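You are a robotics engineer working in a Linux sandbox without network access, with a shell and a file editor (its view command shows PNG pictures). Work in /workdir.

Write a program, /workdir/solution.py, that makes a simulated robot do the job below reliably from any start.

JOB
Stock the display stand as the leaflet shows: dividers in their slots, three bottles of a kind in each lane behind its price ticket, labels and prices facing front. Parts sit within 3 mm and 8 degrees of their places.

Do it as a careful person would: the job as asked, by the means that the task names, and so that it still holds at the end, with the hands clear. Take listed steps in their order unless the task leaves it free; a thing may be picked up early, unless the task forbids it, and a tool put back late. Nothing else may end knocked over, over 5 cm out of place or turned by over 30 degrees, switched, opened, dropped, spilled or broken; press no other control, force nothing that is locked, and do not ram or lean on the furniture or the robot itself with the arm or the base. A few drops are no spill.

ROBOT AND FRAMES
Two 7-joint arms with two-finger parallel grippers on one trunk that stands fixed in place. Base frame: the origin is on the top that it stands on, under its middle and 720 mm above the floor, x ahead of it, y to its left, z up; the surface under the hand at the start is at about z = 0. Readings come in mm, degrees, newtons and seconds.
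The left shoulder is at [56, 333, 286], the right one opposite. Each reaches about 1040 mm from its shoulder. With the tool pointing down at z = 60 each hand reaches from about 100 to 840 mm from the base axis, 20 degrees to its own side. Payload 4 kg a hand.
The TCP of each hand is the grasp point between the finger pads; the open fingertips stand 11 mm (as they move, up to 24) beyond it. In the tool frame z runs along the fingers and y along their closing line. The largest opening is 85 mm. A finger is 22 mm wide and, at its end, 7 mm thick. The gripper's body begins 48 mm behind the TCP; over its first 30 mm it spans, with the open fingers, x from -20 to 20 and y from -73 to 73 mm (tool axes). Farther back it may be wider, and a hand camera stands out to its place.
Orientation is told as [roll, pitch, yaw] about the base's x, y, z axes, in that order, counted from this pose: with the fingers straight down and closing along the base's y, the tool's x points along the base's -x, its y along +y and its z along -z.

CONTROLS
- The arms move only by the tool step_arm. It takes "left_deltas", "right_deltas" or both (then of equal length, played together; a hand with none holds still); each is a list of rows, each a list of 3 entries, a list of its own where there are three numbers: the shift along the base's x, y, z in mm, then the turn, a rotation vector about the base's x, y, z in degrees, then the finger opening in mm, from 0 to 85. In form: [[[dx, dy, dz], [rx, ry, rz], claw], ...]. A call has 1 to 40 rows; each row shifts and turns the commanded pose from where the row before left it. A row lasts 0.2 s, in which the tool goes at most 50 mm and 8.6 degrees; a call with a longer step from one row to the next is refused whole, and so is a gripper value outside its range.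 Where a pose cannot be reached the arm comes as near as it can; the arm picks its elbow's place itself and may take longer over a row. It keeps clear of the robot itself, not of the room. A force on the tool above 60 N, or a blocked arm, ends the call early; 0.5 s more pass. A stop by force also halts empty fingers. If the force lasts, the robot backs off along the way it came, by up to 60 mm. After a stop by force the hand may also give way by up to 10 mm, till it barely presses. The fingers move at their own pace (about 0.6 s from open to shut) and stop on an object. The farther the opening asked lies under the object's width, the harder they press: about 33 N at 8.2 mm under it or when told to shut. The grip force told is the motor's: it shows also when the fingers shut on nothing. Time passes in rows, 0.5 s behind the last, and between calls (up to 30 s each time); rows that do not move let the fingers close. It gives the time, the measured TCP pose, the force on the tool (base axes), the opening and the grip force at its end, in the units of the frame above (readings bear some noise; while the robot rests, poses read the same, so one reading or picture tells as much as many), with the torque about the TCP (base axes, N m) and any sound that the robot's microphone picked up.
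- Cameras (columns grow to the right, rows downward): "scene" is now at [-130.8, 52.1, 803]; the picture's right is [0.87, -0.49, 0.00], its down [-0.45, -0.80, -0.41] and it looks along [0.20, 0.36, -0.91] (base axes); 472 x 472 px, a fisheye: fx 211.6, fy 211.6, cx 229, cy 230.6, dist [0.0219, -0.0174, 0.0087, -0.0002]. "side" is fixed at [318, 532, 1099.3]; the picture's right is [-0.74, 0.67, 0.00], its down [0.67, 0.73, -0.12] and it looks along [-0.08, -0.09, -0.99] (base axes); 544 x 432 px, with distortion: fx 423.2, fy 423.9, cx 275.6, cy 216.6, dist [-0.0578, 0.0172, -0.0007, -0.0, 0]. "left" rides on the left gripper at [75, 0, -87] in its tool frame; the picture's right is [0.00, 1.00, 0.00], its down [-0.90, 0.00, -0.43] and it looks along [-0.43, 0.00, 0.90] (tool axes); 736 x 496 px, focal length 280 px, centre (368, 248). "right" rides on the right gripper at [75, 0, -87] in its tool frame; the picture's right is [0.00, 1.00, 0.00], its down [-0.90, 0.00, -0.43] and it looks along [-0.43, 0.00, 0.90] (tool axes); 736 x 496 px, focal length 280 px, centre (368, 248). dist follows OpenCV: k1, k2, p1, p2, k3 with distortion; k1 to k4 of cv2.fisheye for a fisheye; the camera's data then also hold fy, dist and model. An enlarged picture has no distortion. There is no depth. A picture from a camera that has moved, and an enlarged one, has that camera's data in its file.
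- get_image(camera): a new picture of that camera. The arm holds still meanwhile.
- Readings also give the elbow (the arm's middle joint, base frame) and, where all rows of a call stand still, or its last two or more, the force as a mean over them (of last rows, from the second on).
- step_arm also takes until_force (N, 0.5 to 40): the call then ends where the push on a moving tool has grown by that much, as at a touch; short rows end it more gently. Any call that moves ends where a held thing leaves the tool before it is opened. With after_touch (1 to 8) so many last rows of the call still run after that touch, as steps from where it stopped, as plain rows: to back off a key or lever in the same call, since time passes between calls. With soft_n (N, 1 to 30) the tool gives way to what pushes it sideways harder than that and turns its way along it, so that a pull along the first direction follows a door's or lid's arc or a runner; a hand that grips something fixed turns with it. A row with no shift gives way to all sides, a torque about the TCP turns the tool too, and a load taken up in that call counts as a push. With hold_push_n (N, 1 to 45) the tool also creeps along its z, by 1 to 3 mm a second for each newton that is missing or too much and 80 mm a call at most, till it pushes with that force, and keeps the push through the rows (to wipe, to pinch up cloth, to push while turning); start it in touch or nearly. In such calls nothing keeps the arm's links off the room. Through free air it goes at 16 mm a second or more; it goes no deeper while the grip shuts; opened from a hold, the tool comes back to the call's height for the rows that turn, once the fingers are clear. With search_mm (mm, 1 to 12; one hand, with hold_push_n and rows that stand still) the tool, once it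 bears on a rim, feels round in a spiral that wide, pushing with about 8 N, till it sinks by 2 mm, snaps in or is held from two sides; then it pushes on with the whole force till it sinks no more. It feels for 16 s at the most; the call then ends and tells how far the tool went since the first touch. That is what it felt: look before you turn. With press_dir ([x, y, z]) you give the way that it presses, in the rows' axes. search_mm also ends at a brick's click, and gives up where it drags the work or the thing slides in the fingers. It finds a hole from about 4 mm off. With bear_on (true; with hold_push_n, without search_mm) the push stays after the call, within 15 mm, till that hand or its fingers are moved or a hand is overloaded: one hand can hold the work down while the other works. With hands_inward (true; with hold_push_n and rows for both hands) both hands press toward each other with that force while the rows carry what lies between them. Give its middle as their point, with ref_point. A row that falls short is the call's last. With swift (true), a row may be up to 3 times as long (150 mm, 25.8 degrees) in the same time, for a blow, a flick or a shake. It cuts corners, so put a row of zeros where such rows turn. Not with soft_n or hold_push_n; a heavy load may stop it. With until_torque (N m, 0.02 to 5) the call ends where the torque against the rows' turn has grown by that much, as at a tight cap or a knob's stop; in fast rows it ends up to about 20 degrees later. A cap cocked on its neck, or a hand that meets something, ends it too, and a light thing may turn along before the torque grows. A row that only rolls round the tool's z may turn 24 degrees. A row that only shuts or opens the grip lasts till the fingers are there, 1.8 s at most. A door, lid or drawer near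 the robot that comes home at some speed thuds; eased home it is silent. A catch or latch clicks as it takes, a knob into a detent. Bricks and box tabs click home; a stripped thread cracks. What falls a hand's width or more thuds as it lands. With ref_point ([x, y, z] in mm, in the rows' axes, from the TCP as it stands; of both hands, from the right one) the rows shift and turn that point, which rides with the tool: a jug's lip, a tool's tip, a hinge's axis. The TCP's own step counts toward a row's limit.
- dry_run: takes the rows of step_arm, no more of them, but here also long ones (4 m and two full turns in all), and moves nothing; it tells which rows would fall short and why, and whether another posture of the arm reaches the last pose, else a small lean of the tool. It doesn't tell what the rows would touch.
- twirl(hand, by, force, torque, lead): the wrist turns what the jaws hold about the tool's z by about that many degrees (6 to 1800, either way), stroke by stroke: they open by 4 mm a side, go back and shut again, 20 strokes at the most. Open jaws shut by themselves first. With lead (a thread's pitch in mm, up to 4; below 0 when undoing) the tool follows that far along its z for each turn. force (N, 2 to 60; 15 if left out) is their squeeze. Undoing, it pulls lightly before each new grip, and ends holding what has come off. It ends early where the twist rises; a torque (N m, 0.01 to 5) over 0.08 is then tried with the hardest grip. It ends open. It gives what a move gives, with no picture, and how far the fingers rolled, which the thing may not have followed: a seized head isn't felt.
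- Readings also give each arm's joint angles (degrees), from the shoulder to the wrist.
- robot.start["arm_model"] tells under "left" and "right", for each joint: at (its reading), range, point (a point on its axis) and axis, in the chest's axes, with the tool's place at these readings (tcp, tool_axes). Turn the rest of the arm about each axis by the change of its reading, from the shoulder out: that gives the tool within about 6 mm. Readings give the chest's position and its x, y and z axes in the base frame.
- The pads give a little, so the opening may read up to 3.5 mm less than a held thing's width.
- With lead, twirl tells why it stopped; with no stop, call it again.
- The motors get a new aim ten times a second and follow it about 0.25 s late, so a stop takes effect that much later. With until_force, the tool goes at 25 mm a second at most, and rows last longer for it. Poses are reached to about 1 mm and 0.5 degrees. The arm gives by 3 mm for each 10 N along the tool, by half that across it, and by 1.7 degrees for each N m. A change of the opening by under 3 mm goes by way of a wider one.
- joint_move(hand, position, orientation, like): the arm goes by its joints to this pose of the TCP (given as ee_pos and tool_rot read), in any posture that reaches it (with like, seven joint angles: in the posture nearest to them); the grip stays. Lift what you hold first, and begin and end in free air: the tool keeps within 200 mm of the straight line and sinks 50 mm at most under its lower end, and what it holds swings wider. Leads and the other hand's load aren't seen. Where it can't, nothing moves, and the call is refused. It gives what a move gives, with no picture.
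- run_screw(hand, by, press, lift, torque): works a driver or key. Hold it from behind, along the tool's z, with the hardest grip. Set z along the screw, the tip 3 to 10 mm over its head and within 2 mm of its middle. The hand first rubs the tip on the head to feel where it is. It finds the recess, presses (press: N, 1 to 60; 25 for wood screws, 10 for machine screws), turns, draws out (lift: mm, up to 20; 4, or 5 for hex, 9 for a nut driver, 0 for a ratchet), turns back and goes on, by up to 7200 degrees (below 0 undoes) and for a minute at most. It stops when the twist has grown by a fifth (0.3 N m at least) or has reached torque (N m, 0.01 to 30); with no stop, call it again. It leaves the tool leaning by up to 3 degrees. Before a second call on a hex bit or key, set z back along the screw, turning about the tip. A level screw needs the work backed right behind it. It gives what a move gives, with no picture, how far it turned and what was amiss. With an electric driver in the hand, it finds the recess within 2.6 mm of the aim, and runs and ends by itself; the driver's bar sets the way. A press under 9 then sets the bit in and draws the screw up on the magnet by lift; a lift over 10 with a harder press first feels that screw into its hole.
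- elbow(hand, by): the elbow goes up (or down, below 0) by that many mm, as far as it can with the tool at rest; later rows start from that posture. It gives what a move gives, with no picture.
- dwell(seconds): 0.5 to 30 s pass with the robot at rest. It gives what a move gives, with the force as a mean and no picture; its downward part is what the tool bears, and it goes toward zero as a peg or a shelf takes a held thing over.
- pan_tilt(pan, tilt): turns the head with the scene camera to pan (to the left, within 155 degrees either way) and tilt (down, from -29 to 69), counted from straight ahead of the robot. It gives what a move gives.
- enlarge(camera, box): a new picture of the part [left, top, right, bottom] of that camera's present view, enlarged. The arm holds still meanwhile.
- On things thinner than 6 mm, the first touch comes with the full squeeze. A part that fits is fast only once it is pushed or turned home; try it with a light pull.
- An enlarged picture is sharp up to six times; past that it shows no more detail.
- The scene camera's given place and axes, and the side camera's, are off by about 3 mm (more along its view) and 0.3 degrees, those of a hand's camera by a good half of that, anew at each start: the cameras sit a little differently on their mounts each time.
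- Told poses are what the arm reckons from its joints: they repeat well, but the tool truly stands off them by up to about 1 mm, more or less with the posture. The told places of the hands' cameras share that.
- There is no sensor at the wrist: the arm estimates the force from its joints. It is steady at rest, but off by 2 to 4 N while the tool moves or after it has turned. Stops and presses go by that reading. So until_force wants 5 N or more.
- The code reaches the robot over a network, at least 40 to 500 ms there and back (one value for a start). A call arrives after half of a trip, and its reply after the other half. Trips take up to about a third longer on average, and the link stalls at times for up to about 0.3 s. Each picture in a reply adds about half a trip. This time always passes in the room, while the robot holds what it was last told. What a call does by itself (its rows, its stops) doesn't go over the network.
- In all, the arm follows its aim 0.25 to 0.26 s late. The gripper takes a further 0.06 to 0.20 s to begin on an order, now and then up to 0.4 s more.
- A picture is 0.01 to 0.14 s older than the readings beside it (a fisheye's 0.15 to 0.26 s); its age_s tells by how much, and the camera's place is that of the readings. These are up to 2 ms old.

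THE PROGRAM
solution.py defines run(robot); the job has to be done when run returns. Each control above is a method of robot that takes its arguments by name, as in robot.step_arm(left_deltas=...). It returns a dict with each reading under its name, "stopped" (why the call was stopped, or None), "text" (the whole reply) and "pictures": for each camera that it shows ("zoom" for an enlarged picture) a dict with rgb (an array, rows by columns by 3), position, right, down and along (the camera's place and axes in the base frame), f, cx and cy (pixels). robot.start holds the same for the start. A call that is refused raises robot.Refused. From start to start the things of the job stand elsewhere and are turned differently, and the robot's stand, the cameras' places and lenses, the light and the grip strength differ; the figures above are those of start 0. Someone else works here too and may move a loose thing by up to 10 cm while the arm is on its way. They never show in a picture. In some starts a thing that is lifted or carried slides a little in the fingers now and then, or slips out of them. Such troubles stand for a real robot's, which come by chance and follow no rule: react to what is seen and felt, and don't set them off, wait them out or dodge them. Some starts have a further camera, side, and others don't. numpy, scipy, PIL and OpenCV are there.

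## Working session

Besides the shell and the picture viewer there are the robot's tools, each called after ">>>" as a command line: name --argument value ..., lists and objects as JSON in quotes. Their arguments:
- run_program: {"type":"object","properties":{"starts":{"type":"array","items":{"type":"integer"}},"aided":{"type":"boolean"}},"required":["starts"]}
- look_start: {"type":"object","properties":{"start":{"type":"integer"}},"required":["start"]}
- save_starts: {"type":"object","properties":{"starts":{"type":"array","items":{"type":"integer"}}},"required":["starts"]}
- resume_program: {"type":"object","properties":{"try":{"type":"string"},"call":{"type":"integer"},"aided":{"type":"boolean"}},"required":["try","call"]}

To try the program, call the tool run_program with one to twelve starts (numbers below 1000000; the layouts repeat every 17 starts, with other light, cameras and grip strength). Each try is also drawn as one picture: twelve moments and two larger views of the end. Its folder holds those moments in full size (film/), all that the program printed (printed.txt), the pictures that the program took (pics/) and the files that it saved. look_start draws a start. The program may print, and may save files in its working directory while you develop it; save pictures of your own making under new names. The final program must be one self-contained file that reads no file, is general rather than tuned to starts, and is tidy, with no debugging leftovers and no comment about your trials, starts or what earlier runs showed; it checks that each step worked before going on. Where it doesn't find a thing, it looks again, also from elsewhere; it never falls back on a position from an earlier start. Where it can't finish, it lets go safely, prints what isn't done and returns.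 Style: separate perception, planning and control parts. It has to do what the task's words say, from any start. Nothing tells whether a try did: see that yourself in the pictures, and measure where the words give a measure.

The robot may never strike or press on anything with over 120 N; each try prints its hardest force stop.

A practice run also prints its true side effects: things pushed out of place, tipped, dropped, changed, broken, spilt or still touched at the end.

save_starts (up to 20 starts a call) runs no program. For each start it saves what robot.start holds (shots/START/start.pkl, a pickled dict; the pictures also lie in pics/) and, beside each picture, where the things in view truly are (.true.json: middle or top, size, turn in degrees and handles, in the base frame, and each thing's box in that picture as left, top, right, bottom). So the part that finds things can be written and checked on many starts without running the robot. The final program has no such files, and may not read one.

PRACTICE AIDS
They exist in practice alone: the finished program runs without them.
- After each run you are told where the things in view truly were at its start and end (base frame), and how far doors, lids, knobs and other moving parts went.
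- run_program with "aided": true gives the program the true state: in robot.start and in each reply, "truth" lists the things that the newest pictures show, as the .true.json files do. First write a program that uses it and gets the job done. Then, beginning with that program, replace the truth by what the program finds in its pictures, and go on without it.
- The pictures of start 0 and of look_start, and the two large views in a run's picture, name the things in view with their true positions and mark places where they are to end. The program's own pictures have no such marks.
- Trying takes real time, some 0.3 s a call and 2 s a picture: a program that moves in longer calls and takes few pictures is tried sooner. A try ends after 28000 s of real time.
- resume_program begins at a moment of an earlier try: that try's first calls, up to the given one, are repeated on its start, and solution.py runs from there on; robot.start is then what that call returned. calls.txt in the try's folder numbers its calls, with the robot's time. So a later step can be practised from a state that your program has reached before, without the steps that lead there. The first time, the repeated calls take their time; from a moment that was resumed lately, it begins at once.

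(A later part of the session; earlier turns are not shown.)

```bash
cd /workdir && sed -n 1,290p src/26_scene.py
```

```text
ON_LEVEL, ANY_WAY = (1, 1, 0, 0, 0, 1), (1, 1, 1, 1, 1, 1)


def guess_white(views):
    """Roughly the colour that a camera gives to white: that of the brightest pale surfaces in its views."""
    colours = np.vstack([view.rgb[::4, ::4].reshape(-1, 3) for view in views])
    return np.median(colours[colours.min(1) >= np.percentile(colours.min(1), 98)], axis=0)


def find_white(views, stand):
    """The colour that a camera gives to white, from the floor of the empty stand."""
    floor = moved(stand, grid(range(-100, 101, 10), range(-70, 71, 10), [STAND_FLOOR]))
    return np.median(np.vstack([view.colours(floor)[view.shows(floor)] for view in views]), axis=0) / FLOOR_LIGHTNESS


def best_views(views, points, others=(), most=5):
    """The views that show the most of some points from the nearest."""
    def worth(view):
        return view.shows(points, others).mean() * view.focal / np.linalg.norm(view.eye - points.mean(0))
    return sorted(views, key=worth, reverse=True)[:most]


def tones_of(views, points, normal, others=(), facing=0.15):
    """The tones of points on a flat surface, from all the views that face it."""
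    seen = [np.zeros((0, 3))]
    for view in views:
        shown = view.shows(points + 2 * normal, others) & (dot(unit(view.eye - points), normal) > facing)
        if shown.any():
            seen.append(view.tones(points[shown]))
    return np.vstack(seen)


def find_stand(views, last=None, stocked=()):
    """The stand's pose, or None. It is also sought where it was last; stocked are its parts, in its frame."""
    def fitted(pose):
        parts = [solid for part in stocked for solid in part.at(pose @ part.pose).solids]
        fits = [fit_pose(STAND, [view], pose, (3.5, 3.5, 3, 0.2, 0.2, 1), 12, parts)
                for view in best_views(views, moved(pose, STAND.core), most=4)]
        x, y, *_, yaw = np.median([fit.numbers for fit in fits], axis=0)
        return np.median([fit.support for fit in fits]), upright(*moved(pose, (x, y, 0))[:2], 0, heading(pose[:3, 0]) + yaw)

    looks = [[Face(PALE, upright(0, 0, STAND_FLOOR, 90), (170, 232), "band"),
              Face(PALE, shift(z=48) @ turn(X * 14), (232, 209), "band")]]
    if stocked:
        wall = Face(PALE, shift(0, 100, 44) @ turn(X * 90), (232, 60))
        looks.append([part_face(part, part.pose) for part in [*stocked[-4:][::-1], stocked[0]]] + [wall])

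    def guesses():
        yield from [] if last is None else [[last]]
        spotter = Spotter(views)
        for faces in looks:
            spotted = [pose for pose, _ in spotter.spot(faces, [np.eye(4)], ON_LEVEL)]
            for _ in range(4):
                yield from ([pose, pose @ turn(Z * 180)] for pose in spotted[:1])
                spotted = [pose for pose in spotted if gap(pose, spotted[0]) > 60]

    best = 0.65, None
    for poses in guesses():
        best = max(best, *(fitted(fitted(pose)[1]) for pose in poses), key=lambda pair: pair[0])
        if best[0] > 0.8:
            break
    return best[1]


def read_lanes(views, stand):
    """The lanes' products from left to right, by the colours of the headers on the back wall, or None."""
    headers = [tones_of(views, moved(stand, grid(x + np.arange(-26, 27, 2), [98.7], range(52, 69, 2))), -stand[:3, 1])
               for x in LANES]
    if min(map(len, headers)) < 100:
        return None
    hues = np.array([header[:, 1:].mean(0) for header in headers])

    def agreement(products):
        return dot(unit(hues - hues.mean(0)), unit(tones(np.array([p.ticket_paint[-1] for p in products]))[:, 1:])).min()

    best = max(itertools.permutations(PRODUCTS), key=agreement)
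    return best if agreement(best) > 0.3 else None


def face_points(plate, side, xs, zs):
    return moved(plate.pose, grid(xs, [side * plate.shape.thickness / 2], zs))


def read_ticket(ticket, views, others=()):
    """The ticket's pose with the price at its front and, if that is in sight, the name at its top."""
    yellow = 0.0
    for side in (-1, 1):
        seen = tones_of(views, face_points(ticket, side, range(-22, 23, 4), range(15, 28, 3)), side * ticket.pose[:3, 1], others)
        yellow += side * (likeness(seen, YELLOW) - likeness(seen, ticket.product.ticket_paint)).sum()
    ticket = ticket.at(ticket.flipped(Z)) if yellow > 0 else ticket
    foot, head = [tones_of(views, face_points(ticket, -1, range(-8, 9), zs), -ticket.pose[:3, 1], others)
                  for zs in (range(3, 8), range(35, 40))]
    if ticket.tilt > 20 and min(len(foot), len(head)) > 40 and foot[:, 0].mean() > head[:, 0].mean() + 0.1:
        return ticket.flipped(Y)
    return ticket.pose


def mantle(radius, heights):
    """Points all round a bottle at some heights, and their normals."""
    angles = np.repeat(np.linspace(0, 2 * np.pi, 16, endpoint=False), len(heights))
    normals = np.column_stack([np.cos(angles), np.sin(angles), 0 * angles])
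    return radius * normals + np.outer(np.tile(heights, 16), Z), normals


def share_of(paint, part, patches, views, others):
    """How well some patches (points, normals) of a part show a paint, from 0 to 1; a half if out of sight."""
    seen = np.vstack([tones_of(views, moved(part.pose, points), normals @ part.pose[:3, :3].T, [*others, *part.solids], 0.3)
                      for points, normals in patches])
    return likeness(seen, shaded(paint)).mean() if len(seen) > 4 else 0.5


def paint_share(part, views, others):
    """How well a bottle's cap or a plate's faces show their paint."""
    shape = part.shape
    if part.is_bottle:
        patches = [(grid((-11, 0, 11), (-11, 0, 11), [shape.height]), Z), mantle(shape.cap_radius, [shape.height - 4])]
    else:
        patches = [(grid(np.linspace(-0.4, 0.4, 9) * shape.length, [side * shape.thickness / 2], (14, 22, 30)), side * Y)
                   for side in (-1, 1)]
    return share_of(part_face(part).paint, part, patches, views, others)


def label_share(bottle, views, others):
    patch = mantle(bottle.shape.radius, np.linspace(*bottle.shape.label, 8)[1:-1])
    return share_of(bottle.product.label_paint, bottle, [patch], views, others)


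def freedom(part, within):
    """How far a part may be off in its own axes: one that stands keeps its height and stays upright."""
    rise, tilt = (0.4, 0.1) if part.stands else (within / 3, 3.0)
    return within / 3, within / 3, rise, tilt, tilt, 0.001 if part.is_bottle else max(tilt, within / 5)


def fit_part(part, views, others, within, spread=None):
    middle = shift(z=part.shape.height / 2)

    def place(numbers):
        return [part.pose @ middle @ nudge(numbers) @ inverse(middle)] * len(views)

    return EdgeFit(part.shape, views, place, spread or freedom(part, within), others).search(within).refine()


def settled(part):
    """A part's pose, made exact if it nearly stands or lies flat, on the table or on the stand's floor."""
    shape, up = part.shape, part.pose[2, :3]
    if part.is_bottle and part.tilt < 3.5:
        posture = turn(Z * heading(part.pose[:3, 0]))
    elif abs(part.tilt - 90) < 3.5 and (part.is_bottle or abs(up[0]) < 0.04):
        posture = turn(Z * (heading(part.pose[:3, 2]) + 90)) @ lying(shape, Y if part.is_bottle else up)
    else:
        return part.pose
    poses = [shift(*part.middle[:2], floor) @ posture for floor in (0, STAND_FLOOR)]
    return next((pose for pose in poses if abs(part.at(pose).middle[2] - part.middle[2]) < 3.5), part.pose)


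def measure(part, views, others, within):
    """Brings a part's pose up to date and returns the share of its edges that are seen; 0 if it isn't there."""
    fit = fit_part(part, views, others, within)
    if fit.support < 0.45 or paint_share(part.at(fit.pose), views, others) < (0.2 if fit.support < 0.8 else 0.05):
        return 0.0
    part.pose = fit.pose if part.stands else settled(part.at(fit.pose))
    return fit.support


def find_seat(plate, place, views, others):
    """Gives a plate the pose of its place, or a raised one if it has not gone home; False if it isn't there."""
    plate.pose, half = place.pose, plate.shape.length / 2
    fit = fit_part(plate, views, others, 12, (1.5, 0.2, 4, 1.0, 180 / half, 0.15))
    home = fit_part(plate, views, others, 2, (0.5, 0.3, 0.1, 1.5, 0.05, 0.15))
    rise = moved(inverse(place.pose) @ fit.pose, grid((-half, half), [0], [0]))[:, 2].max()
    if rise > 6 and fit.support > max(home.support + 0.06, 0.5) and fit.count > 100:
        plate.pose = fit.pose
    return paint_share(plate, views, others) > 0.15


def find_front(bottle, views, others):
    """Turns a standing bottle's pose to where its label is, unless that is known better already."""
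    angle, clarity = read_label(bottle, views, others)
    if clarity > min(bottle.clarity, CLEAR):
        bottle.pose, bottle.clarity = bottle.pose @ turn(Z * angle), clarity


def fit_in_hand(part, view, spread, window):
    """Fits a held part's pose; spread holds shifts along the tool's axes, and turns about the pads."""
    pads = view.tool @ shift(z=fingertip(view.opening) - 8)

    def place(numbers):
        return [pads @ nudge(numbers) @ inverse(pads) @ part.pose]

    return EdgeFit(part.shape, [view], place, spread).search(window, 4000).refine()


def see_held_bottle(bottle, view, others):
    """A held bottle's pose, as its own hand's camera shows it. Its label is seen at a slant, so slight turns count less."""
    fit = fit_in_hand(bottle, view, (1, 1, 5, 0.1, 0.1, 0.01), 16)
    bottle = bottle.at(fit.pose) if fit.support > 0.5 else bottle
    angle, clarity = read_label(bottle, [view], others)
    return bottle.pose @ turn(Z * (clarity > CLEAR and abs(angle) < 18) * angle**3 / (angle**2 + 25))


def see_held_plate(plate, view):
    """A held plate's pose, as its own hand's camera shows it edge-on."""
    fit = fit_in_hand(plate, view, (0.01, 0.5, 0.01, 0.15, 0.01, 0.15), 3)
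    plate = plate.at(fit.pose) if fit.support > 0.5 else plate
    return plate.pose @ shift(*find_slide(plate, view))


def find_slide(plate, view):
    """How a plate that is seen edge-on is shifted in its own plane: its rim is even from corner to corner."""
    shape, side = plate.shape, np.sign(view.tool[:3, 0] @ plate.pose[:3, 0])
    eye = moved(inverse(plate.pose), view.eye) * [1, 0, 1]
    corners = grid([side * shape.length / 2], [0], [shape.height, 0]) - eye

    def bearings(rays):
        return np.maximum.accumulate(np.arctan2(side * rays[..., 0], -rays[..., 2]), axis=-1)

    steps = np.arange(bearings(corners)[0] - 0.1, bearings(corners)[1] + 0.1, 0.001)
    distances = np.interp(steps, bearings(corners), np.linalg.norm(corners, axis=1))
    rim = eye + distances[:, None] * np.column_stack([side * np.sin(steps), 0 * steps, -np.cos(steps)])
    seen = view.tones(moved(plate.pose, rim[:, None] + np.outer(np.linspace(-0.3, 0.3, 9), shape.thickness * Y))).mean(1)
    sharp, smooth = [np.linalg.norm(ndimage.gaussian_filter1d(seen, blur, axis=0, order=1), axis=1) for blur in (2, 10)]
    change = view.shows(moved(plate.pose, rim)) * np.maximum(sharp - smooth - 0.004, 0)
    edge = change / (change + 0.02)
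    slides = grid(np.arange(-8, 8, 0.2), [0], np.arange(-8, 3, 0.5))
    marks = bearings(corners + slides[:, None])
    on_rim = (steps < marks[:, 1:] - 0.015) & (abs(steps - marks[:, :1]) > 0.015)
    at_corners = np.interp(marks, steps, ndimage.maximum_filter1d(edge, 3)).sum(1)
    merit = at_corners - (edge * on_rim).max(1) - slides**2 @ [0.04, 0, 0.012]
    return np.minimum(slides[merit.argmax()], (8, 0, 0)) * (merit.max() > 0.3)


class Clutter:
    """Where the table is bare, and the space that unknown things, such as the leaflet, may take up.

    Space is free if some view looks through it at the table or at a known thing. A wall is supposed at
    the table's far edge, with room for what may stand out from it.
    """

    CELL = 15.0

    def __init__(self, views, known, stand):
        self.axes = [np.arange(0, 850, self.CELL), np.arange(*WORK_AREA[1], self.CELL), np.arange(0, 300, self.CELL)]
        points, size = grid(*self.axes), [len(axis) for axis in self.axes]
        around = moved(stand, grid(range(-200, 201, 10), range(-200, 201, 10), [0]))
        around = around[np.min([solid.distance(around) for solid in known], axis=0) > 15]
        table = np.median(tones_of(views, around, Z), axis=0)
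        bare = free = shown = 0
        for view in views:
            open_ = ~view.covered(view.hand, 6)
            on_table = ndimage.binary_erosion((abs(view.tones() - table) < (0.55, 0.065, 0.075)).all(-1), iterations=3)
            bare = bare + view.look_up(np.float32(on_table & open_), points)
            free = free + view.look_up(np.float32((on_table | view.covered(known, 4)) & open_), points)
            shown = shown + view.look_up(np.float32(open_), points)
        beyond_robot = (points[:, 0] > 280) & (points[:, 2] < points[:, 0] - 280)
        taken = ndimage.binary_opening(((free == 0) & (shown >= 3) & beyond_robot).reshape(size), np.ones((2, 2, 2)))
        self._room = (ndimage.distance_transform_edt(~taken) - ndimage.distance_transform_edt(taken) - 0.5) * self.CELL
        self._bare = ndimage.distance_transform_edt(bare.reshape(size)[..., 0] >= 2) * self.CELL
        edge = self.bare_spots(20)[:, 0].max(initial=WORK_AREA[0][1]) + self.CELL
        self.wall = along_y([(edge, 0), (2000, 0), (2000, 900), (edge - 70, 900), (edge - 70, 150)], (-2000, 2000))

    def room(self, points):
        """The distance from each point to unknown things; below 0 within them."""
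        cells = (points - [axis[0] for axis in self.axes]) / self.CELL
        above = np.maximum(points[..., 2] - self.axes[2][-1], 0)
        return ndimage.map_coordinates(self._room, np.moveaxis(cells, -1, 0), order=1, mode="nearest") + 3 * above

    def bare_spots(self, radius):
        return grid(*self.axes[:2], [0])[self._bare.ravel() > radius]


class Scene:
    """The stand, its places, and the parts that are known to be somewhere and are not in a hand."""

    def __init__(self, stand, products):
        self.stand, self.places = stand, leaflet_places(products)
        self.parts, self.holders, self.refuted = [], [], []
        self.clutter = self.first_views = None

    def on_stand(self, place):
        return place.at(self.stand @ place.pose)

    def over_stand(self, point, margin=0.0):
        return (abs(moved(inverse(self.stand), point)[..., :2]) < np.add((116, 101.5), margin)).all(-1)

    def centred_in_lane(self, tool):
        """A tool pose that closes across a lane, brought to the lane's very middle; any other stays as it is."""
        local = inverse(self.stand) @ tool
        lane = min(LANES, key=lambda x: abs(x - local[0, 3]))
        if not self.over_stand(tool[:3, 3]) or abs(lane - local[0, 3]) > 10 or abs(local[0, 1]) < 0.97:
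            return tool
```

```bash
cd /workdir && sed -n 290,530p src/26_scene.py
```

```text
            return tool
        return self.stand @ upright(lane, *local[1:3, 3], -90 * np.sign(local[0, 1])) @ TOOL_DOWN

    def part_solids(self, without=None):
        return [solid for part in self.parts if part is not without for solid in part.solids]

    def solids(self, without=None):
        return STAND.at(self.stand) + self.holders + self.part_solids(without)

    def missing(self, kind):
        return sum(place.is_like(kind) for place in self.places) - sum(part.is_like(kind) for part in self.parts)

    def occupant(self, place):
        """The part that stands in a place, well or badly, or None."""
        misses = [(part.miss(self.on_stand(place))[0], part) for part in self.parts if part.is_like(place) and part.tilt < 20]
        return next((part for miss, part in misses if miss < 20), None)

    def is_filled(self, place, slack):
        """Whether the place's part is within slack mm of it, and within as many degrees as go with that."""
        part = self.occupant(place)
        return part is not None and bool(np.all(np.array(part.miss(self.on_stand(place))) <= (slack, slack * 8 / 3)))

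    def loose(self):
        """The parts that are not in a place."""
        placed = [self.occupant(place) for place in self.places]
        return [part for part in self.parts if part not in placed]

    def strays(self):
        return [part for part in self.loose() if self.over_stand(moved(part.pose, part.shape.skin)).any()]

    def _blocks(self, part, place):
        way_in = [place.at(shift(z=height) @ self.stand @ place.pose) for height in (0, 40)]
        return any(part.overlaps(way) or way.overlaps(part) for way in way_in)

    def is_blocked(self, place, part):
        return any(self._blocks(stray, place) for stray in self.strays() if stray is not part)

    def candidates(self, place):
        """The parts of which one is to be moved next in order to fill a place."""
        strays = [part for part in self.strays() if part.is_bottle or part.is_like(place) or self._blocks(part, place)]
        return strays or [part for part in [self.occupant(place)] if part] or [part for part in self.loose() if part.is_like(place)]

    def neighbours(self, parts):
        """The bottles that may keep a hand from some parts, the nearest first."""
        def distance(other):
            return min((solid.distance(moved(part.pose, part.shape.skin)).min() for part in parts for solid in other.solids),
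                       default=np.inf)
        return sorted((other for other in self.parts if other.is_bottle and other not in parts and distance(other) < 50), key=distance)

    def move_stand(self, stand):
        for part in self.parts:
            if self.over_stand(part.middle):
                part.pose = stand @ inverse(self.stand) @ part.pose
        self.stand = stand

    def measure_stand(self, view, held=()):
        """Brings the stand's pose up to date from a close view; False if it isn't where it was."""
        fit = self._fit_stand(view, held)
        if fit.count > 50 and fit.support > (0.6 if fit.count > 120 else 0.8):
            self.move_stand(fit.pose)
        return fit.count <= 120 or fit.support > 0.6

    def _fit_stand(self, view, held=()):
        level = upright(*self.stand[:2, 3], 0, heading(self.stand[:3, 0]))
        return fit_pose(STAND, [view], level, (2, 2, 0.6, 0.08, 0.08, 0.5), 7, [*self.part_solids(), *held])

    def inspect(self, views):
        """Measures the parts in the stand against the stand itself; False if something isn't there."""
        fits = [fit for fit in map(self._fit_stand, views) if fit.support > 0.55]
        if len(fits) < 2:
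            return False
        views, count = [fit.views[0].carried(self.stand @ inverse(fit.pose)) for fit in fits], len(self.parts)
        for place, part in [(place, self.occupant(place)) for place in self.places if self.occupant(place)]:
            others = self.solids(part)
            if part.is_bottle:
                there = any(measure(part, views, others, within) for within in (10, 20))
            else:
                there = find_seat(part, self.on_stand(place), views, others)
            if not there:
                self.parts.remove(part)
        return len(self.parts) == count

    def foremost_bottles(self):
        """The bottle at the front of each lane."""
        return list({place.product: self.occupant(place) for place in self.places
                     if place.is_bottle and self.occupant(place)}.values())

    def inspect_label(self, bottle, view):
        """Reads the label of a bottle in the stand from a close view."""
        others = self.solids(bottle)
        fit = fit_part(bottle, [view], others, 4)
        if fit.support > 0.45:
            find_front(bottle, [view.carried(bottle.pose @ inverse(fit.pose))], others)

    def survey(self, views):
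        """Finds anew all the parts but those that are in their places."""
        self.parts = [part for part in map(self.occupant, self.places) if part]
        self.first_views, placed = self.first_views or views, len(self.parts)
        doubtful = self._admit_clear(self._standing_bottles(views), views, 0.45)
        doubtful += self._admit_clear(self._racked_plates(views), views, 0.28)
        for kind in self._missing_kinds():
            doubtful += self._fallen(kind, views) + self._in_lanes(kind, views)
        self._admit_likeliest(doubtful, views)
        for part in self.parts[placed:]:
            self.holders += holder_of(part) if part.stands and not part.is_bottle else []
            self._find_front(part, views)
        self.clutter = Clutter(views, self.solids(), self.stand)

    def _missing_kinds(self):
        return list({place.name: place for place in self.places if self.missing(place)}.values())

    def _has_room_for(self, part):
        return self.missing(part) and not any(part.overlaps(other) or other.overlaps(part) for other in self.parts)

    def _is_refuted(self, part):
        return any(part.is_like(other) and part.miss(other)[0] < 12 for other in self.refuted)

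    def _credibility(self, part, views):
        """Measures a supposed part, and tells from 0 to 1 how well its edges and paints are seen."""
        others = self.solids()
        views = best_views(views, moved(part.pose, part.shape.core), others)
        support = measure(part, views, others, 8)
        if support and not part.stands:
            support = measure(part, views, others, 8)
        return support * np.sqrt(paint_share(part, views, others) * (label_share(part, views, others) if part.is_bottle else 0.5))

    def _admit_clear(self, guesses, views, least):
        """Takes up the (score, part) guesses that score well and bear measuring; returns the next best parts."""
        for part in distinct(guesses, least, 30):
            if self._has_room_for(part) and not self._is_refuted(part) and self._credibility(part, views) > 0.2:
                self.parts.append(part)
        return distinct([(score, part) for score, part in guesses if score > 0.15 and self._has_room_for(part)], 0.15, 8)

    def _admit_likeliest(self, parts, views):
        """Takes up the most credible parts. What seemed to lie there from the outset is hardly a fallen part."""
        def rating(part):
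            credibility = self._credibility(part, views)
            if credibility and not part.stands and self._credibility(part.at(part.pose), self.first_views) > 0.6 * credibility:
                credibility *= 0.25
            return credibility * (0.4 if self._is_refuted(part) else 1)

        rated = [(rating(part), part) for part in parts if self._has_room_for(part)]
        for credibility, part in sorted(rated, key=lambda pair: -pair[0]):
            if credibility > 0.1 and self._has_room_for(part):
                self.parts.append(part)

    def _standing_bottles(self, views):
        """Guesses, as (score, part), of bottles that stand on the table or in the stand."""
        spotter = Spotter(views, self.part_solids())
        return [(score, kind.at(pose)) for kind in self._missing_kinds() if kind.is_bottle for floor in (0, STAND_FLOOR)
                for pose, score in spotter.spot([part_face(kind)], [shift(z=floor)], (1, 1, 0, 0, 0, 0))
                if self.over_stand(pose[:3, 3]) == (floor > 0)]

    def _racked_plates(self, views):
        """Guesses, as (score, part), of dividers in their rack and tickets in their strip."""
        spotter = Spotter(views, self.part_solids())
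        bands = {TICKET: Face(WOOD, shift(z=8), (70, 36), "band"),
                 DIVIDER: Face(SLATE, shift(z=DIVIDER.height), (DIVIDER.length, DIVIDER.thickness), "band")}
        return [(score, kind.at(pose)) for kind in self._missing_kinds() if not kind.is_bottle
                for pose, score in spotter.spot([part_face(kind), bands[kind.shape]], [shift(z=HOLDER_FLOOR)], ON_LEVEL)
                if not self.over_stand(pose[:3, 3])]

    def _fallen(self, kind, views):
        """Supposed parts of a kind that lie on the table, lie in the stand, or lean anywhere."""
        shape, flat, spotter = kind.shape, lying(kind.shape), Spotter(views, self.part_solids() + [MAST])
        if kind.is_bottle:
            faces = [Face(shaded(paint), shift(z=np.mean(ends)) @ turn(X * 90), (2 * radius, np.ptp(ends)))
                     for paint, radius, ends in ((kind.product.label_paint, shape.radius, shape.label),
                                                 (kind.product.cap_paint, shape.cap_radius, shape.cap))]
            leans = ((0, 0), (14, 0), (45, 0), (35, -40))
        else:
            faces, leans = [part_face(kind)], ((14, 0), (20, 50), (35, 40), (55, 0))
        round_stand = np.add.outer(self.stand[:2, 3], (-150, 150))
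        searches = (([flat], ON_LEVEL, REACHED_AREA, 8), ([shift(z=STAND_FLOOR) @ flat], ON_LEVEL, round_stand, 4),
                    ([shift(z=height) @ turn(X * roll) @ flat for height, roll in leans], ANY_WAY, WORK_AREA, 10))
        return [part for postures, freedoms, area, most in searches
                for part in distinct([(score, kind.at(pose)) for pose, score in spotter.spot(faces, postures, freedoms, area)
                                      if score > 0.12 and self._rests(kind.at(pose))], 0.12, most)]

    def _in_lanes(self, kind, views):
        """Supposed bottles of a kind that lie along a lane, where the dividers hide much of them."""
        others, found = self.solids(), []
        views = best_views(views, moved(self.stand, grid(LANES, (-50, 0, 50), [50])), others)
        for yaw in (0, 180) if kind.is_bottle else ():
            bottles = [kind.at(self.stand @ upright(x, STAND_MIDDLE + y, STAND_FLOOR, yaw) @ lying(kind.shape))
                       for x in LANES for y in range(-36, 37, 8)]
            found += distinct([(paint_share(bottle, views, others) * label_share(bottle, views, others), bottle)
                               for bottle in bottles if self._has_room_for(bottle)], 0.05, 3)
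        return found

    def _rests(self, part):
        """Whether a part could lie as it is supposed to: on the table or on a known thing."""
        points = moved(part.pose, part.shape.skin)
        return (points[:, 2].min() > -12 and MAST.distance(part.middle) > 30
                and min(solid.distance(points).min() for solid in [TABLE, *self.solids()]) < 12)

    def _find_front(self, part, views):
        """Turns a part's pose so that its top is up and its front is where the print says."""
        others = self.solids(part)
        views = best_views(views, moved(part.pose, part.shape.core), others, 10)
        if not part.is_bottle and part.tilt > 90:
            part.pose = part.flipped(X)
        if part.shape is TICKET:
            part.pose = read_ticket(part, views, others)
        if part.is_bottle and part.tilt < 20:
            find_front(part, views, others)
            part.clarity = min(part.clarity, CLEAR / 2)


def distinct(guesses, least, most):
    """Copies of the best parts of (score, part) guesses that lie apart, up to so many of a kind."""
    parts = []
    for score, part in sorted(guesses, key=lambda pair: -pair[0]):
        alike = [other for other in parts if other.is_like(part)]
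        if score > least and len(alike) < most and all(np.linalg.norm(other.middle - part.middle) > 6 for other in alike):
            parts.append(part.at(part.pose))
    return parts


def part_face(part, pose=np.eye(4)):
    """The top of a bottle's cap, or the face of a plate."""
    shape = part.shape
    if part.is_bottle:
        return Face(part.product.cap_paint, pose @ shift(z=shape.height), 2 * [2 * shape.cap_radius], "disc")
    paint = part.product.ticket_paint + YELLOW if part.product else SLATE
    return Face(paint, pose @ shift(z=shape.height / 2) @ turn(X * 90), (shape.length, shape.height))


def holder_of(plate):
    """The piece of the rack or of the ticket strip in which a plate stands."""
    if plate.product:
        return [block((-44, 44), (-18, 18), (-HOLDER_FLOOR, 8)).at(plate.pose)]
    return [block(xs, (-18, 18), (-HOLDER_FLOOR, top)).at(plate.pose)
            for xs, top in (((-58, -42), 15), ((-42, 42), 0), ((42, 58), 15))]
```

```bash
cd /workdir && cat src/30_kinematics.py src/32_grasps.py src/34_planner.py
```

```text
# ======================================================================================
# Planning: reach, clearance and the choice of grasps and views
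# ======================================================================================

class Reach:
    """What one arm can reach with its elbow up, and paths that swing round its base."""

    UPPER_ARM, FOREARM, HAND = 420.8, 314.3, 309.5

    def __init__(self, shoulder):
        self.shoulder = np.asarray(shoulder, float)

    def _wrist(self, poses):
        return poses[..., :3, 3] - self.HAND * poses[..., :3, 2] - self.shoulder

    def bearing(self, pose):
        return heading(self._wrist(pose))

    def spin(self, poses):
        """The tool's turn about its own axis, counted from the middle of the last joint's range."""
        elbow_axis = unit(np.cross(Z, self._wrist(poses)))
        return angle_about(poses[..., :3, 2], -elbow_axis, poses[..., :3, 1])

    def margin(self, poses):
        """Degrees left to the nearest joint limit or singular posture; below 0 is out of reach."""
        wrist, tool = self._wrist(poses), poses[..., :3, 2]
        span = np.linalg.norm(wrist, axis=-1)
        upper, fore = self.UPPER_ARM, self.FOREARM
        elbow_bend = np.degrees(np.arccos(np.clip((span**2 - upper**2 - fore**2) / (2 * upper * fore), -1, 1)))
        dip = np.arccos(np.clip((span**2 + fore**2 - upper**2) / (2 * span * fore), -1, 1))[..., None]
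        elbow_axis = unit(np.cross(Z, wrist))
        forearm = unit(wrist) * np.cos(dip) + np.cross(elbow_axis, unit(wrist)) * np.sin(dip)
        wrist_axis = unit(np.cross(forearm, tool))
        wrist_bend = angle_between(forearm, tool)
        forearm_roll = angle_about(forearm, elbow_axis, wrist_axis)
        spin = self.spin(poses)
        last_joint = spin - angle_about(tool, elbow_axis, wrist_axis)
        radius = np.linalg.norm(wrist[..., :2], axis=-1)
        return np.min([elbow_bend - 20, 141 - elbow_bend, wrist_bend - 18, 112 - wrist_bend,
                       75 - abs(forearm_roll), 160 - abs(spin), 160 - abs(last_joint), (radius - 170) / 4], axis=0)

    def _coordinates(self, pose):
        wrist = self._wrist(pose)
        lean = turn(-Z * heading(wrist))[:3, :3] @ pose[:3, 2]
        return np.array([heading(wrist), np.hypot(*wrist[:2]), pose[2, 3], self.spin(pose), *lean])

    def _pose(self, coordinates):
        bearing, radius, height, spin = coordinates[:4]
        tool = unit(coordinates[4:])
        across = unit(-Y + tool * tool[1])
        pose = shift(radius + self.HAND * tool[0], self.HAND * tool[1], height)
        pose[:3, :3] = np.column_stack([np.cross(across, tool), across, tool])
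        return upright(*self.shoulder[:2], 0, bearing) @ pose @ turn(Z * spin)

    def swing(self, start, goal, last_joint=None):
        """Poses from start to goal that cut across where they can, but go round the arm's base
        and keep the last joint in its range."""
        first, last = self._coordinates(start), self._coordinates(goal)
        if last_joint is not None:
            first[3] = last_joint + wrapped(first[3] - last_joint)
        shares = np.linspace(0, 1, 2 + int(np.linalg.norm((last - first) * [0.8, 0.1, 0.1, 0.2, 12, 12, 12])))
        path = first + np.outer(shares, last - first)
        sweep = np.radians(np.clip(abs(last[0] - first[0]), 1, 170))
        chord = np.sin(sweep) / (np.sin(sweep * (1 - shares)) / first[1] + np.sin(sweep * shares) / last[1])
        path[:, 1] = np.maximum(chord, np.minimum(path[:, 1], 300))
        return np.array([self._pose(coordinates) for coordinates in path])

    def station(self, bearing, radius, height, spin):
        """A pose with the tool pointing down, given by its bearing and distance from the arm's base."""
        return self._pose(np.array([bearing, radius, height, spin, 0, 0, -1.0]))


class Lens:
    """What a hand camera shows of points that are given in its tool's frame."""

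    def __init__(self, view):
        self.from_tool = inverse(view.told) @ view.tool
        self.focal, self.centre, self.size = view.focal, view.centre, view.size

    def pixels(self, points):
        local = moved(self.from_tool, points)
        return self.centre + self.focal * local[:, :2] / np.maximum(local[:, 2:], 1.0)

    def shows(self, points):
        pixels = self.pixels(points)
        return ((pixels > 8) & (pixels < self.size - 8)).all(1) & ~hidden(gripper_solids(WIDE_OPEN), CAMERA, points, 3)

    def box(self, points, border=45):
        """The part of the picture to enlarge so as to show the points."""
        pixels = np.clip(self.pixels(points), 0, self.size)
        size = np.clip(np.ptp(pixels, axis=0) + 2 * border, self.size / 4, self.size)
        size = self.size * (size / self.size).max()
        corner = np.clip((pixels.min(0) + pixels.max(0) - size) / 2, 0, self.size - size)
        return [int(value) for value in (*corner, *(corner + size))]


CAMERA_AND_WRIST = [block((55, 100), (-22, 22), (-125, -75)), block((0, 85), (-50, 50), (-230, -150)),
                    block((-38, 38), (-38, 38), (-350, -92))]


def hand_solids(opening):
    return gripper_solids(opening) + CAMERA_AND_WRIST


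@functools.lru_cache(None)
def hand_points(opening):
    """Points all over the gripper, its camera and the wrist, in the tool frame."""
    return np.vstack([solid.edge_points(10)[0] for solid in gripper_solids(opening)]
                     + [solid.edge_points(25)[0] for solid in CAMERA_AND_WRIST]
                     + [solid.corners for solid in hand_solids(opening)])


def clearance(poses, points, solids, enough=20.0):
    """For each pose of the tool, the room that its points keep from the solids."""
    points = moved_by_each(np.asarray(poses), points)
    room, low, high = np.full(points.shape[:2], enough), points.min((0, 1)) - enough, points.max((0, 1)) + enough
    for solid in solids:
        first, last = solid.corners.min(0), solid.corners.max(0)
        if (first < high).all() and (last > low).all():
            near = ((points > first - enough) & (points < last + enough)).all(-1)
            room[near] = np.minimum(room[near], solid.distance(points[near]))
    return room.min(1)


def roomiest(poses, points, solids, enough=20.0):
    """The index of the first of some tool poses that has enough room, or else of the one with the most."""
    return clearance(poses, points, solids, enough).argmax()


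@dataclass(eq=False)
class Grasp:
    """The tool's pose in a part's frame, the part's width there, and the opening to come and go with.

    With a final grasp the part can be set into the stand. Over the length "wedge" the fingertips
    may brush what stands beside the part.
    """
    pose: np.ndarray
    width: float
    opening: float
    cost: float
    final: bool = False
    wedge: float = 0.0

    @property
    def fingers(self):
        return self.width, self.opening, self.wedge

    @property
    def points(self):
        return closing_points(*self.fingers)


@functools.lru_cache(None)
def closing_points(width, opening, wedge):
    """The open hand and the shut fingers, whose very tips may touch what a part lies on."""
    shut = hand_points(width)
    return np.vstack([hand_points(opening), shut[shut[:, 2] > -20] - 3 * Z]) - wedge * Z


def pinch(point, yaw, lean, depth, width):
    """The tool leaning about its closing line, its pads on a point and reaching depth below it."""
    beyond = (depth - 11 * abs(np.sin(np.radians(lean)))) / np.cos(np.radians(lean))
    return upright(*point, yaw) @ turn(Y * lean) @ TOOL_DOWN @ shift(z=beyond - fingertip(width))


def cap_grasps(bottle):
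    width = round(2 * bottle.cap_radius)
    return [Grasp(pinch(Z * (bottle.height - 9), yaw, lean, 10 + abs(lean) / 15, width), width, width + 8, abs(lean), True)
            for yaw in range(0, 360, 15) for lean in range(-60, 61, 15)]


def side_grasps(bottle):
    """A lying bottle held across its body or cap: fully, by the fingertips, or, in a lane, by its upper side."""
    rings = [(bottle.radius, height) for height in (20, 40, bottle.label[1] - 6)] + [(bottle.cap_radius, bottle.height - 9)]
    grasps = []
    for (radius, height), yaw, half in itertools.product(rings, range(0, 360, 15), (0, 180)):
        width, chord = round(2 * radius), round(2 * np.sqrt(radius**2 - 12**2))
        ways = [(lean, depth, width, width + spare, cost + abs(lean), 0)
                for depth, spare, cost in ((8, 8, 110), (1, 4, 170)) for lean in (-20, 0, 20)]
        for lean, depth, width, opening, cost, wedge in ways + [(0, -12, chord - 2, min(chord + 4, 47.5), 250, 9)]:
            pose = upright(0, 0, height, yaw) @ turn(Y * (90 + lean)) @ pinch(0 * Z, half, 0, depth, width)
            grasps.append(Grasp(pose, width, opening, cost + abs(height - 50) / 5, wedge=wedge))
    return grasps


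def face_grasps(plate):
    """A plate pinched between its faces: over its top edge, or else over one of the others."""
    offsets, depth, most = ((0, -12, 12, -30, 30, -55, 55), 13, 40) if plate is DIVIDER else ((0,), 9, 60)
    grasps = []
    for x, yaw, lean in itertools.product(offsets, (0, 180), range(-most, most + 1, 10)):
        pose = pinch((x, 0, plate.height - depth), yaw, lean, depth + abs(lean) / 15, plate.thickness)
        corner = moved(inverse(pose), (np.sign(pose[0, 0]) * plate.length / 2, 0, plate.height)) - CAMERA
        end_in_sight = -0.55 < corner[0] / corner[2] < 0.2
        grasps.append(Grasp(pose, plate.thickness, 14, abs(lean) + abs(x) / 2 + 30 * (not end_in_sight), True))
    for roll, yaw, lean in itertools.product((-90, 90, 180), (0, 180), (-30, 0, 30)):
        edge = (plate.height if roll == 180 else plate.length) / 2
        pose = shift(z=plate.height / 2) @ turn(Y * roll) @ pinch(Z * (edge - 8), yaw, lean, 8, plate.thickness)
        grasps.append(Grasp(pose, plate.thickness, 14, 20 + abs(lean) / 2 + edge / 3, False))
    return grasps


def edge_grasps(plate):
    """A plate held between two opposite edges: as it lies flat, or a ticket as it stands."""
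    ways = ([(x, 0, plate.height) for x in (0, -25, 25, -60, 60)] if plate is DIVIDER
            else [(0, 0, plate.height), (0, 90, plate.length)])
    grasps = [Grasp(shift(z=plate.height / 2) @ turn(X * side) @ pinch(X * x, yaw + half, lean, plate.thickness / 2 + 1.3, width),
                    width, width + 18, 30 + 2 * abs(lean) + abs(x) / 2, False)
              for x, yaw, width in ways for side in (-90, 90) for half in (0, 180) for lean in (-20, 0, 20)]
    if plate is TICKET:
        grasps += [Grasp(pinch(Z * (plate.height - 12), yaw, lean, 12, plate.length), plate.length, plate.length + 12,
                         10 + abs(lean) / 3, False) for yaw in (-90, 90) for lean in range(-60, 61, 15)]
    return grasps


@functools.lru_cache(None)
def grasps_of(shape):
    kinds = (cap_grasps, side_grasps) if isinstance(shape, BottleShape) else (face_grasps, edge_grasps)
    return [grasp for kind in kinds for grasp in kind(shape)]


@functools.lru_cache(None)
def handover_costs(plate):
    """What it costs to pass a plate from each grasp (rows) to each grasp of the other hand (columns)."""
    grasps = grasps_of(plate)
    takers = np.array([grasp.pose for grasp in grasps if grasp.width == plate.thickness])
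    costs = np.full((len(grasps), len(grasps)), np.inf)
    for row, giver in zip(costs, grasps):
        angles = angle_between(giver.pose[:3, 2], takers[:, :3, 2])
        apart = np.flatnonzero((angles > 55) & (angles < 125))
        if len(apart):
            solids = hand_solids(giver.width) + gripper_solids(giver.opening)
            room = clearance(inverse(giver.pose) @ takers[apart], hand_points(24), solids)
            row[apart] = np.where(room > 3, 150 + 4 * (20 - room) + abs(angles[apart] - 95), np.inf)
    return costs + [grasp.cost for grasp in grasps]


class Load:
    """A part in a hand: its pose in the tool frame, as gripped and as last seen, and where it could be put back."""

    def __init__(self, part, grasp, pose, origin=None):
        self.part, self.grasp, self.origin = part, grasp, origin
        self.gripped = self.pose = pose

    @property
    def points(self):
        return np.vstack([hand_points(self.grasp.width), moved(self.pose, self.part.shape.skin)])


ABOVE_BOTTLES = 138.0
HOVER = 45.0


def towards(azimuth, tilt):
    """The direction that is tilted from straight up toward an azimuth."""
    return (turn(Z * azimuth) @ turn(Y * tilt))[:3, 2]


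def slant_costs(tools):
    """The cost of tool poses for slanting so much that the wrist comes low."""
    slant = angle_between(tools[:, :3, 2], -Z)
    return np.where(slant < 68, 2 * np.maximum(slant - 50, 0), np.inf)


class Planner:
    """Chooses arms, grasps, views and routes, and learns to shun poses that have failed."""

    def __init__(self, arms):
        self.arms, self.scene, self.failures = arms, None, []
        self.body = [MAST] + [cylinder(50, 0, 700).at(shift(*arm.reach.shoulder[:2])) for arm in arms]
        self.random = np.random.default_rng(0)

    def other(self, arm):
        return self.arms[arm is self.arms[0]]

    def things(self, arm, without=None):
        """What may be in an arm's way or sight: the known things, and the other hand if that offers a part."""
        other = self.other(arm)
        offering = [solid.at(other.pose) for solid in hand_solids(other.opening)] if other.load else []
        return offering + (self.scene.solids(without) if self.scene else [])

    def shun(self, arm, tool):
        self.failures.append((arm, tool))

    def _strain(self, arm, tools):
        """The cost of tool poses for joints near their ends and for earlier failures; endless out of reach."""
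        margin = arm.reach.margin(tools)
        costs = np.where(margin > -4, np.maximum(20 - margin, 0) + 8 * np.maximum(3 - margin, 0), np.inf)
        for failed in (tool for who, tool in self.failures if who is arm):
            costs += 100 * np.maximum(1 - np.linalg.norm((tools - failed)[:, :3] * [1.6, 1.6, 1.6, 0.02], axis=(1, 2)), 0)
        return costs

    def _crowding(self, tools, points, solids, wanted):
        """The cost of tool poses for having less room than wanted; endless where the hand would touch."""
        clutter = self.scene.clutter
        room = clearance(tools, points, solids + self.body + [TABLE] + ([clutter.wall] if clutter else []), wanted)
        unknown = clutter.room(moved_by_each(tools, points[::5])).min(1) if clutter else 20
        return np.where(room > 1.2, 25 * (1 - room / wanted) + 2 * np.clip(20 - unknown, 0, 40), np.inf)

    def route(self, arm, goal, load, start=None):
        """Three legs, up, across and down: as low as clears everything, and round the robot's body."""
        start, last_joint = (arm.pose, arm.last_joint) if start is None else (start, None)
        points = load.points if load else hand_points(WIDE_OPEN)
        things = self.things(arm, load.part if load else None) + [TABLE]
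        lowest = max(min(start[2, 3], goal[2, 3]), 0 if load else ABOVE_BOTTLES + fingertip(0))
        options = []
        for height in np.arange(lowest, max(lowest + 1, 340), 12):
            path = arm.reach.swing(raised(start, height), raised(goal, height), last_joint)
            bow = np.sin(np.linspace(0, np.pi, len(path))) ** 0.7
            for _ in range(6):
                room = clearance(path, points[::3], self.body, 45.0)
                if room.min() > min(room[0], room[-1]) - 0.5:
                    break
                path[1:-1, 0, 3] += 25 * bow[1:-1]
            options.append((clearance(path, points, things, 14.0).min(), path))
            if options[-1][0] >= 14:
                break
        path = max(options, key=lambda option: option[0])[1]
        return list(path[:1]), list(path[1:]), [goal]

    def sight_lines(self, arm, part):
        """The slanting directions from which a part is seen best."""
        lines = np.array([towards(azimuth, 38) for azimuth in range(0, 360, 20)])
        points, things = moved(part.pose, part.shape.core), self.things(arm, part)
        worth = np.array([1 - hidden(things, part.middle + 270 * line, points).mean() for line in lines])
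        if not part.is_bottle:
            worth *= np.minimum(abs(lines @ part.pose[:3, 1]), 0.45)
        return lines[worth >= 0.8 * worth.max()]

    def viewpoints(self, arm, points, lines, distance, near):
        """Tool poses, best first, that show the points from one of some directions and are turned like a near one."""
        turns = [turn(tilt) @ turn(Z * yaw) for yaw in range(0, 360, 20) for tilt in grid(*2 * [range(-40, 41, 20)], [0])]
        sights = unit(np.array([(-0.15, 0, 1), (-0.45, 0, 1), (-0.8, 0, 1), (-0.2, -0.5, 1), (-0.2, 0.5, 1)]))
        tools, sights = np.repeat(turns @ near, len(sights), axis=0), np.tile(sights, (len(turns), 1))
        tools[:, :3, 3] = points.mean(0) - dot(tools[:, :3, :3], (CAMERA + distance * sights)[:, None])
        shown = arm.lens.shows(moved_by_each(inverse(tools), points).reshape(-1, 3)).reshape(len(tools), -1)
        costs = (self._strain(arm, tools) + 100 * (1 - shown.mean(1)) + 0.15 * angle_between(tools[:, :3, 2], -Z)
                 + 1.5 * angle_between(-dot(tools[:, :3, :3], sights[:, None])[:, None], lines).min(1)
                 + 0.06 * abs(arm.reach.spin(tools) - arm.reach.spin(near))
                 + np.maximum(ABOVE_BOTTLES + fingertip(0) - tools[:, 2, 3], 0))
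        best = np.argsort(costs)[:200]
        costs = costs[best] + self._crowding(tools[best], hand_points(WIDE_OPEN), self.things(arm), 50.0)
        return tools[best[np.argsort(costs)][np.sort(costs) < np.inf]]

    def _handling_costs(self, arm, part, pose):
        """The cost of holding a part at a pose with each grasp, and of lifting it clear from there."""
        grasps = grasps_of(part.shape)
        tools = pose @ np.array([grasp.pose for grasp in grasps])
        lifted = shift(z=ABOVE_BOTTLES if part.is_bottle else 100) @ tools
        costs = np.maximum(self._strain(arm, tools), self._strain(arm, lifted)) + slant_costs(tools)
        for fingers in {grasp.fingers for grasp in grasps}:
            chosen = (costs < np.inf) & [grasp.fingers == fingers for grasp in grasps]
            if chosen.any():
                costs[chosen] += self._crowding(tools[chosen], closing_points(*fingers), self.scene.solids(part), 8.0)
        return costs

    def placings(self, arm, part, place):
        """For each grasp, the cost of setting a part into a place, and the part's pose there in the stand's frame."""
        grasps = grasps_of(part.shape)
        if not part.is_like(place) or (part.is_bottle and part.tilt > 20) or self.scene.is_blocked(place, part):
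            return np.full(len(grasps), np.inf), None
        costs = np.array([self._handling_costs(arm, part, self.scene.stand @ pose) for pose in place.twins])
        return np.where([grasp.final for grasp in grasps], costs.min(0), np.inf), np.array(place.twins)[costs.argmin(0)]

    def _onward_costs(self, part, direct):
        """For each arm and grasp, the cost of bringing a part to its place when it may be regrasped:
        a bottle is stood on the table for that, and a plate goes from hand to hand."""
        if part.is_bottle:
            return {arm: np.minimum(direct[arm], 200) for arm in self.arms}
        costs = direct
        for _ in range(3):
            costs = {arm: np.minimum(direct[arm], (handover_costs(part.shape) + costs[self.other(arm)]).min(1))
                     for arm in self.arms}
        return costs

    def choose(self, parts, place, active):
        """The best (arm, part, grasp, pose in the stand) for filling a place with one of some parts, or None.

        The pose is None if the part has to be regrasped on its way.
        """
        options = []
        for part in parts:
            grasps = grasps_of(part.shape)
            taking = {arm: self._handling_costs(arm, part, part.pose) + [grasp.cost + 15 * (arm is not active) for grasp in grasps]
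                      for arm in self.arms}
            placing = {arm: self.placings(arm, part, place) for arm in self.arms}
            onward = direct = {arm: placing[arm][0] for arm in self.arms}
            if min((taking[arm] + direct[arm]).min() for arm in self.arms) > 180:
                onward = self._onward_costs(part, direct)
            for arm in self.arms:
                best = np.argmin(taking[arm] + onward[arm])
                pose = placing[arm][1][best] if onward[arm][best] == direct[arm][best] < np.inf else None
                options.append((taking[arm][best] + onward[arm][best], (arm, part, grasps[best], pose)))
        cost, choice = min(options, key=lambda option: option[0], default=(np.inf, None))
        return choice if cost < np.inf else None

    def handover(self, giver, place):
        """The grasp with which the other hand should take a held plate, and the plate's pose for that, or None."""
        taker, part, grasps = self.other(giver), giver.load.part, grasps_of(giver.load.part.shape)
        onward = self._onward_costs(part, {arm: self.placings(arm, part, place)[0] for arm in self.arms})
        costs = handover_costs(part.shape)[grasps.index(giver.load.grasp)] + onward[taker]
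        poses = np.tile(np.eye(4), (30000, 1, 1))
        poses[:, :3, :3] = Rotation.from_quat(self.random.normal(size=(len(poses), 4))).as_matrix()
        poses[:, :3, 3] = self.random.uniform((280, -100, 240), (440, 100, 330), (len(poses), 3))
        for grasp in (grasps[index] for index in np.argsort(costs)[:8] if costs[index] < np.inf):
            strain = 0
            for arm, tools in ((giver, poses @ inverse(giver.load.pose)), (taker, poses @ grasp.pose)):
                strain += self._strain(arm, tools) + self._strain(arm, tools @ shift(z=-2 * HOVER))
                strain += angle_between(tools[:, :3, 2], np.array([0.2, -arm.outward, -1]))
            if strain.min() < 160:
                return grasp, poses[strain.argmin()]
        return None

    def resting_pose(self, arm):
        """A pose for a held part on a bare spot of the table near the stand, upright if the hold allows it, or None."""
        load, spots = arm.load, self.scene.clutter.bare_spots(50)
        final = [grasp.final or not load.part.is_bottle for grasp in grasps_of(load.part.shape)]
        for posture in (np.eye(4), lying(load.part.shape, -load.pose[2, :3])):
            size = np.linalg.norm(moved(posture, load.part.shape.corners)[:, :2], axis=1).max()
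            free = spots[np.min([solid.distance(spots + 10 * Z) for solid in self.scene.solids() + self.body], axis=0) > size + 35]
            free = free[np.argsort(np.linalg.norm(free - self.scene.stand[:3, 3], axis=1))[:900:3]]
            poses = np.array([upright(*spot, yaw) @ posture for spot in free for yaw in range(0, 360, 30)]).reshape(-1, 4, 4)
            tools = poses @ inverse(load.pose)
            costs = (self._strain(arm, tools) + self._strain(arm, shift(z=ABOVE_BOTTLES) @ tools) + slant_costs(tools)
                     + 0.1 * np.linalg.norm((poses - self.scene.stand)[:, :3, 3], axis=1))
            for column in self.body:
                costs += np.maximum(270 - np.linalg.norm(poses[:, :2, 3] - column.middle[:2], axis=1), 0)
            for index in (index for index in np.argsort(costs)[:400] if costs[index] < np.inf):
                if (self._crowding(tools[[index]], load.grasp.points, self.scene.solids(), 15.0)[0] < 20
                        and min(self._handling_costs(each, load.part, poses[index])[final].min() for each in self.arms) < 18):
                    return poses[index]
        return None
```

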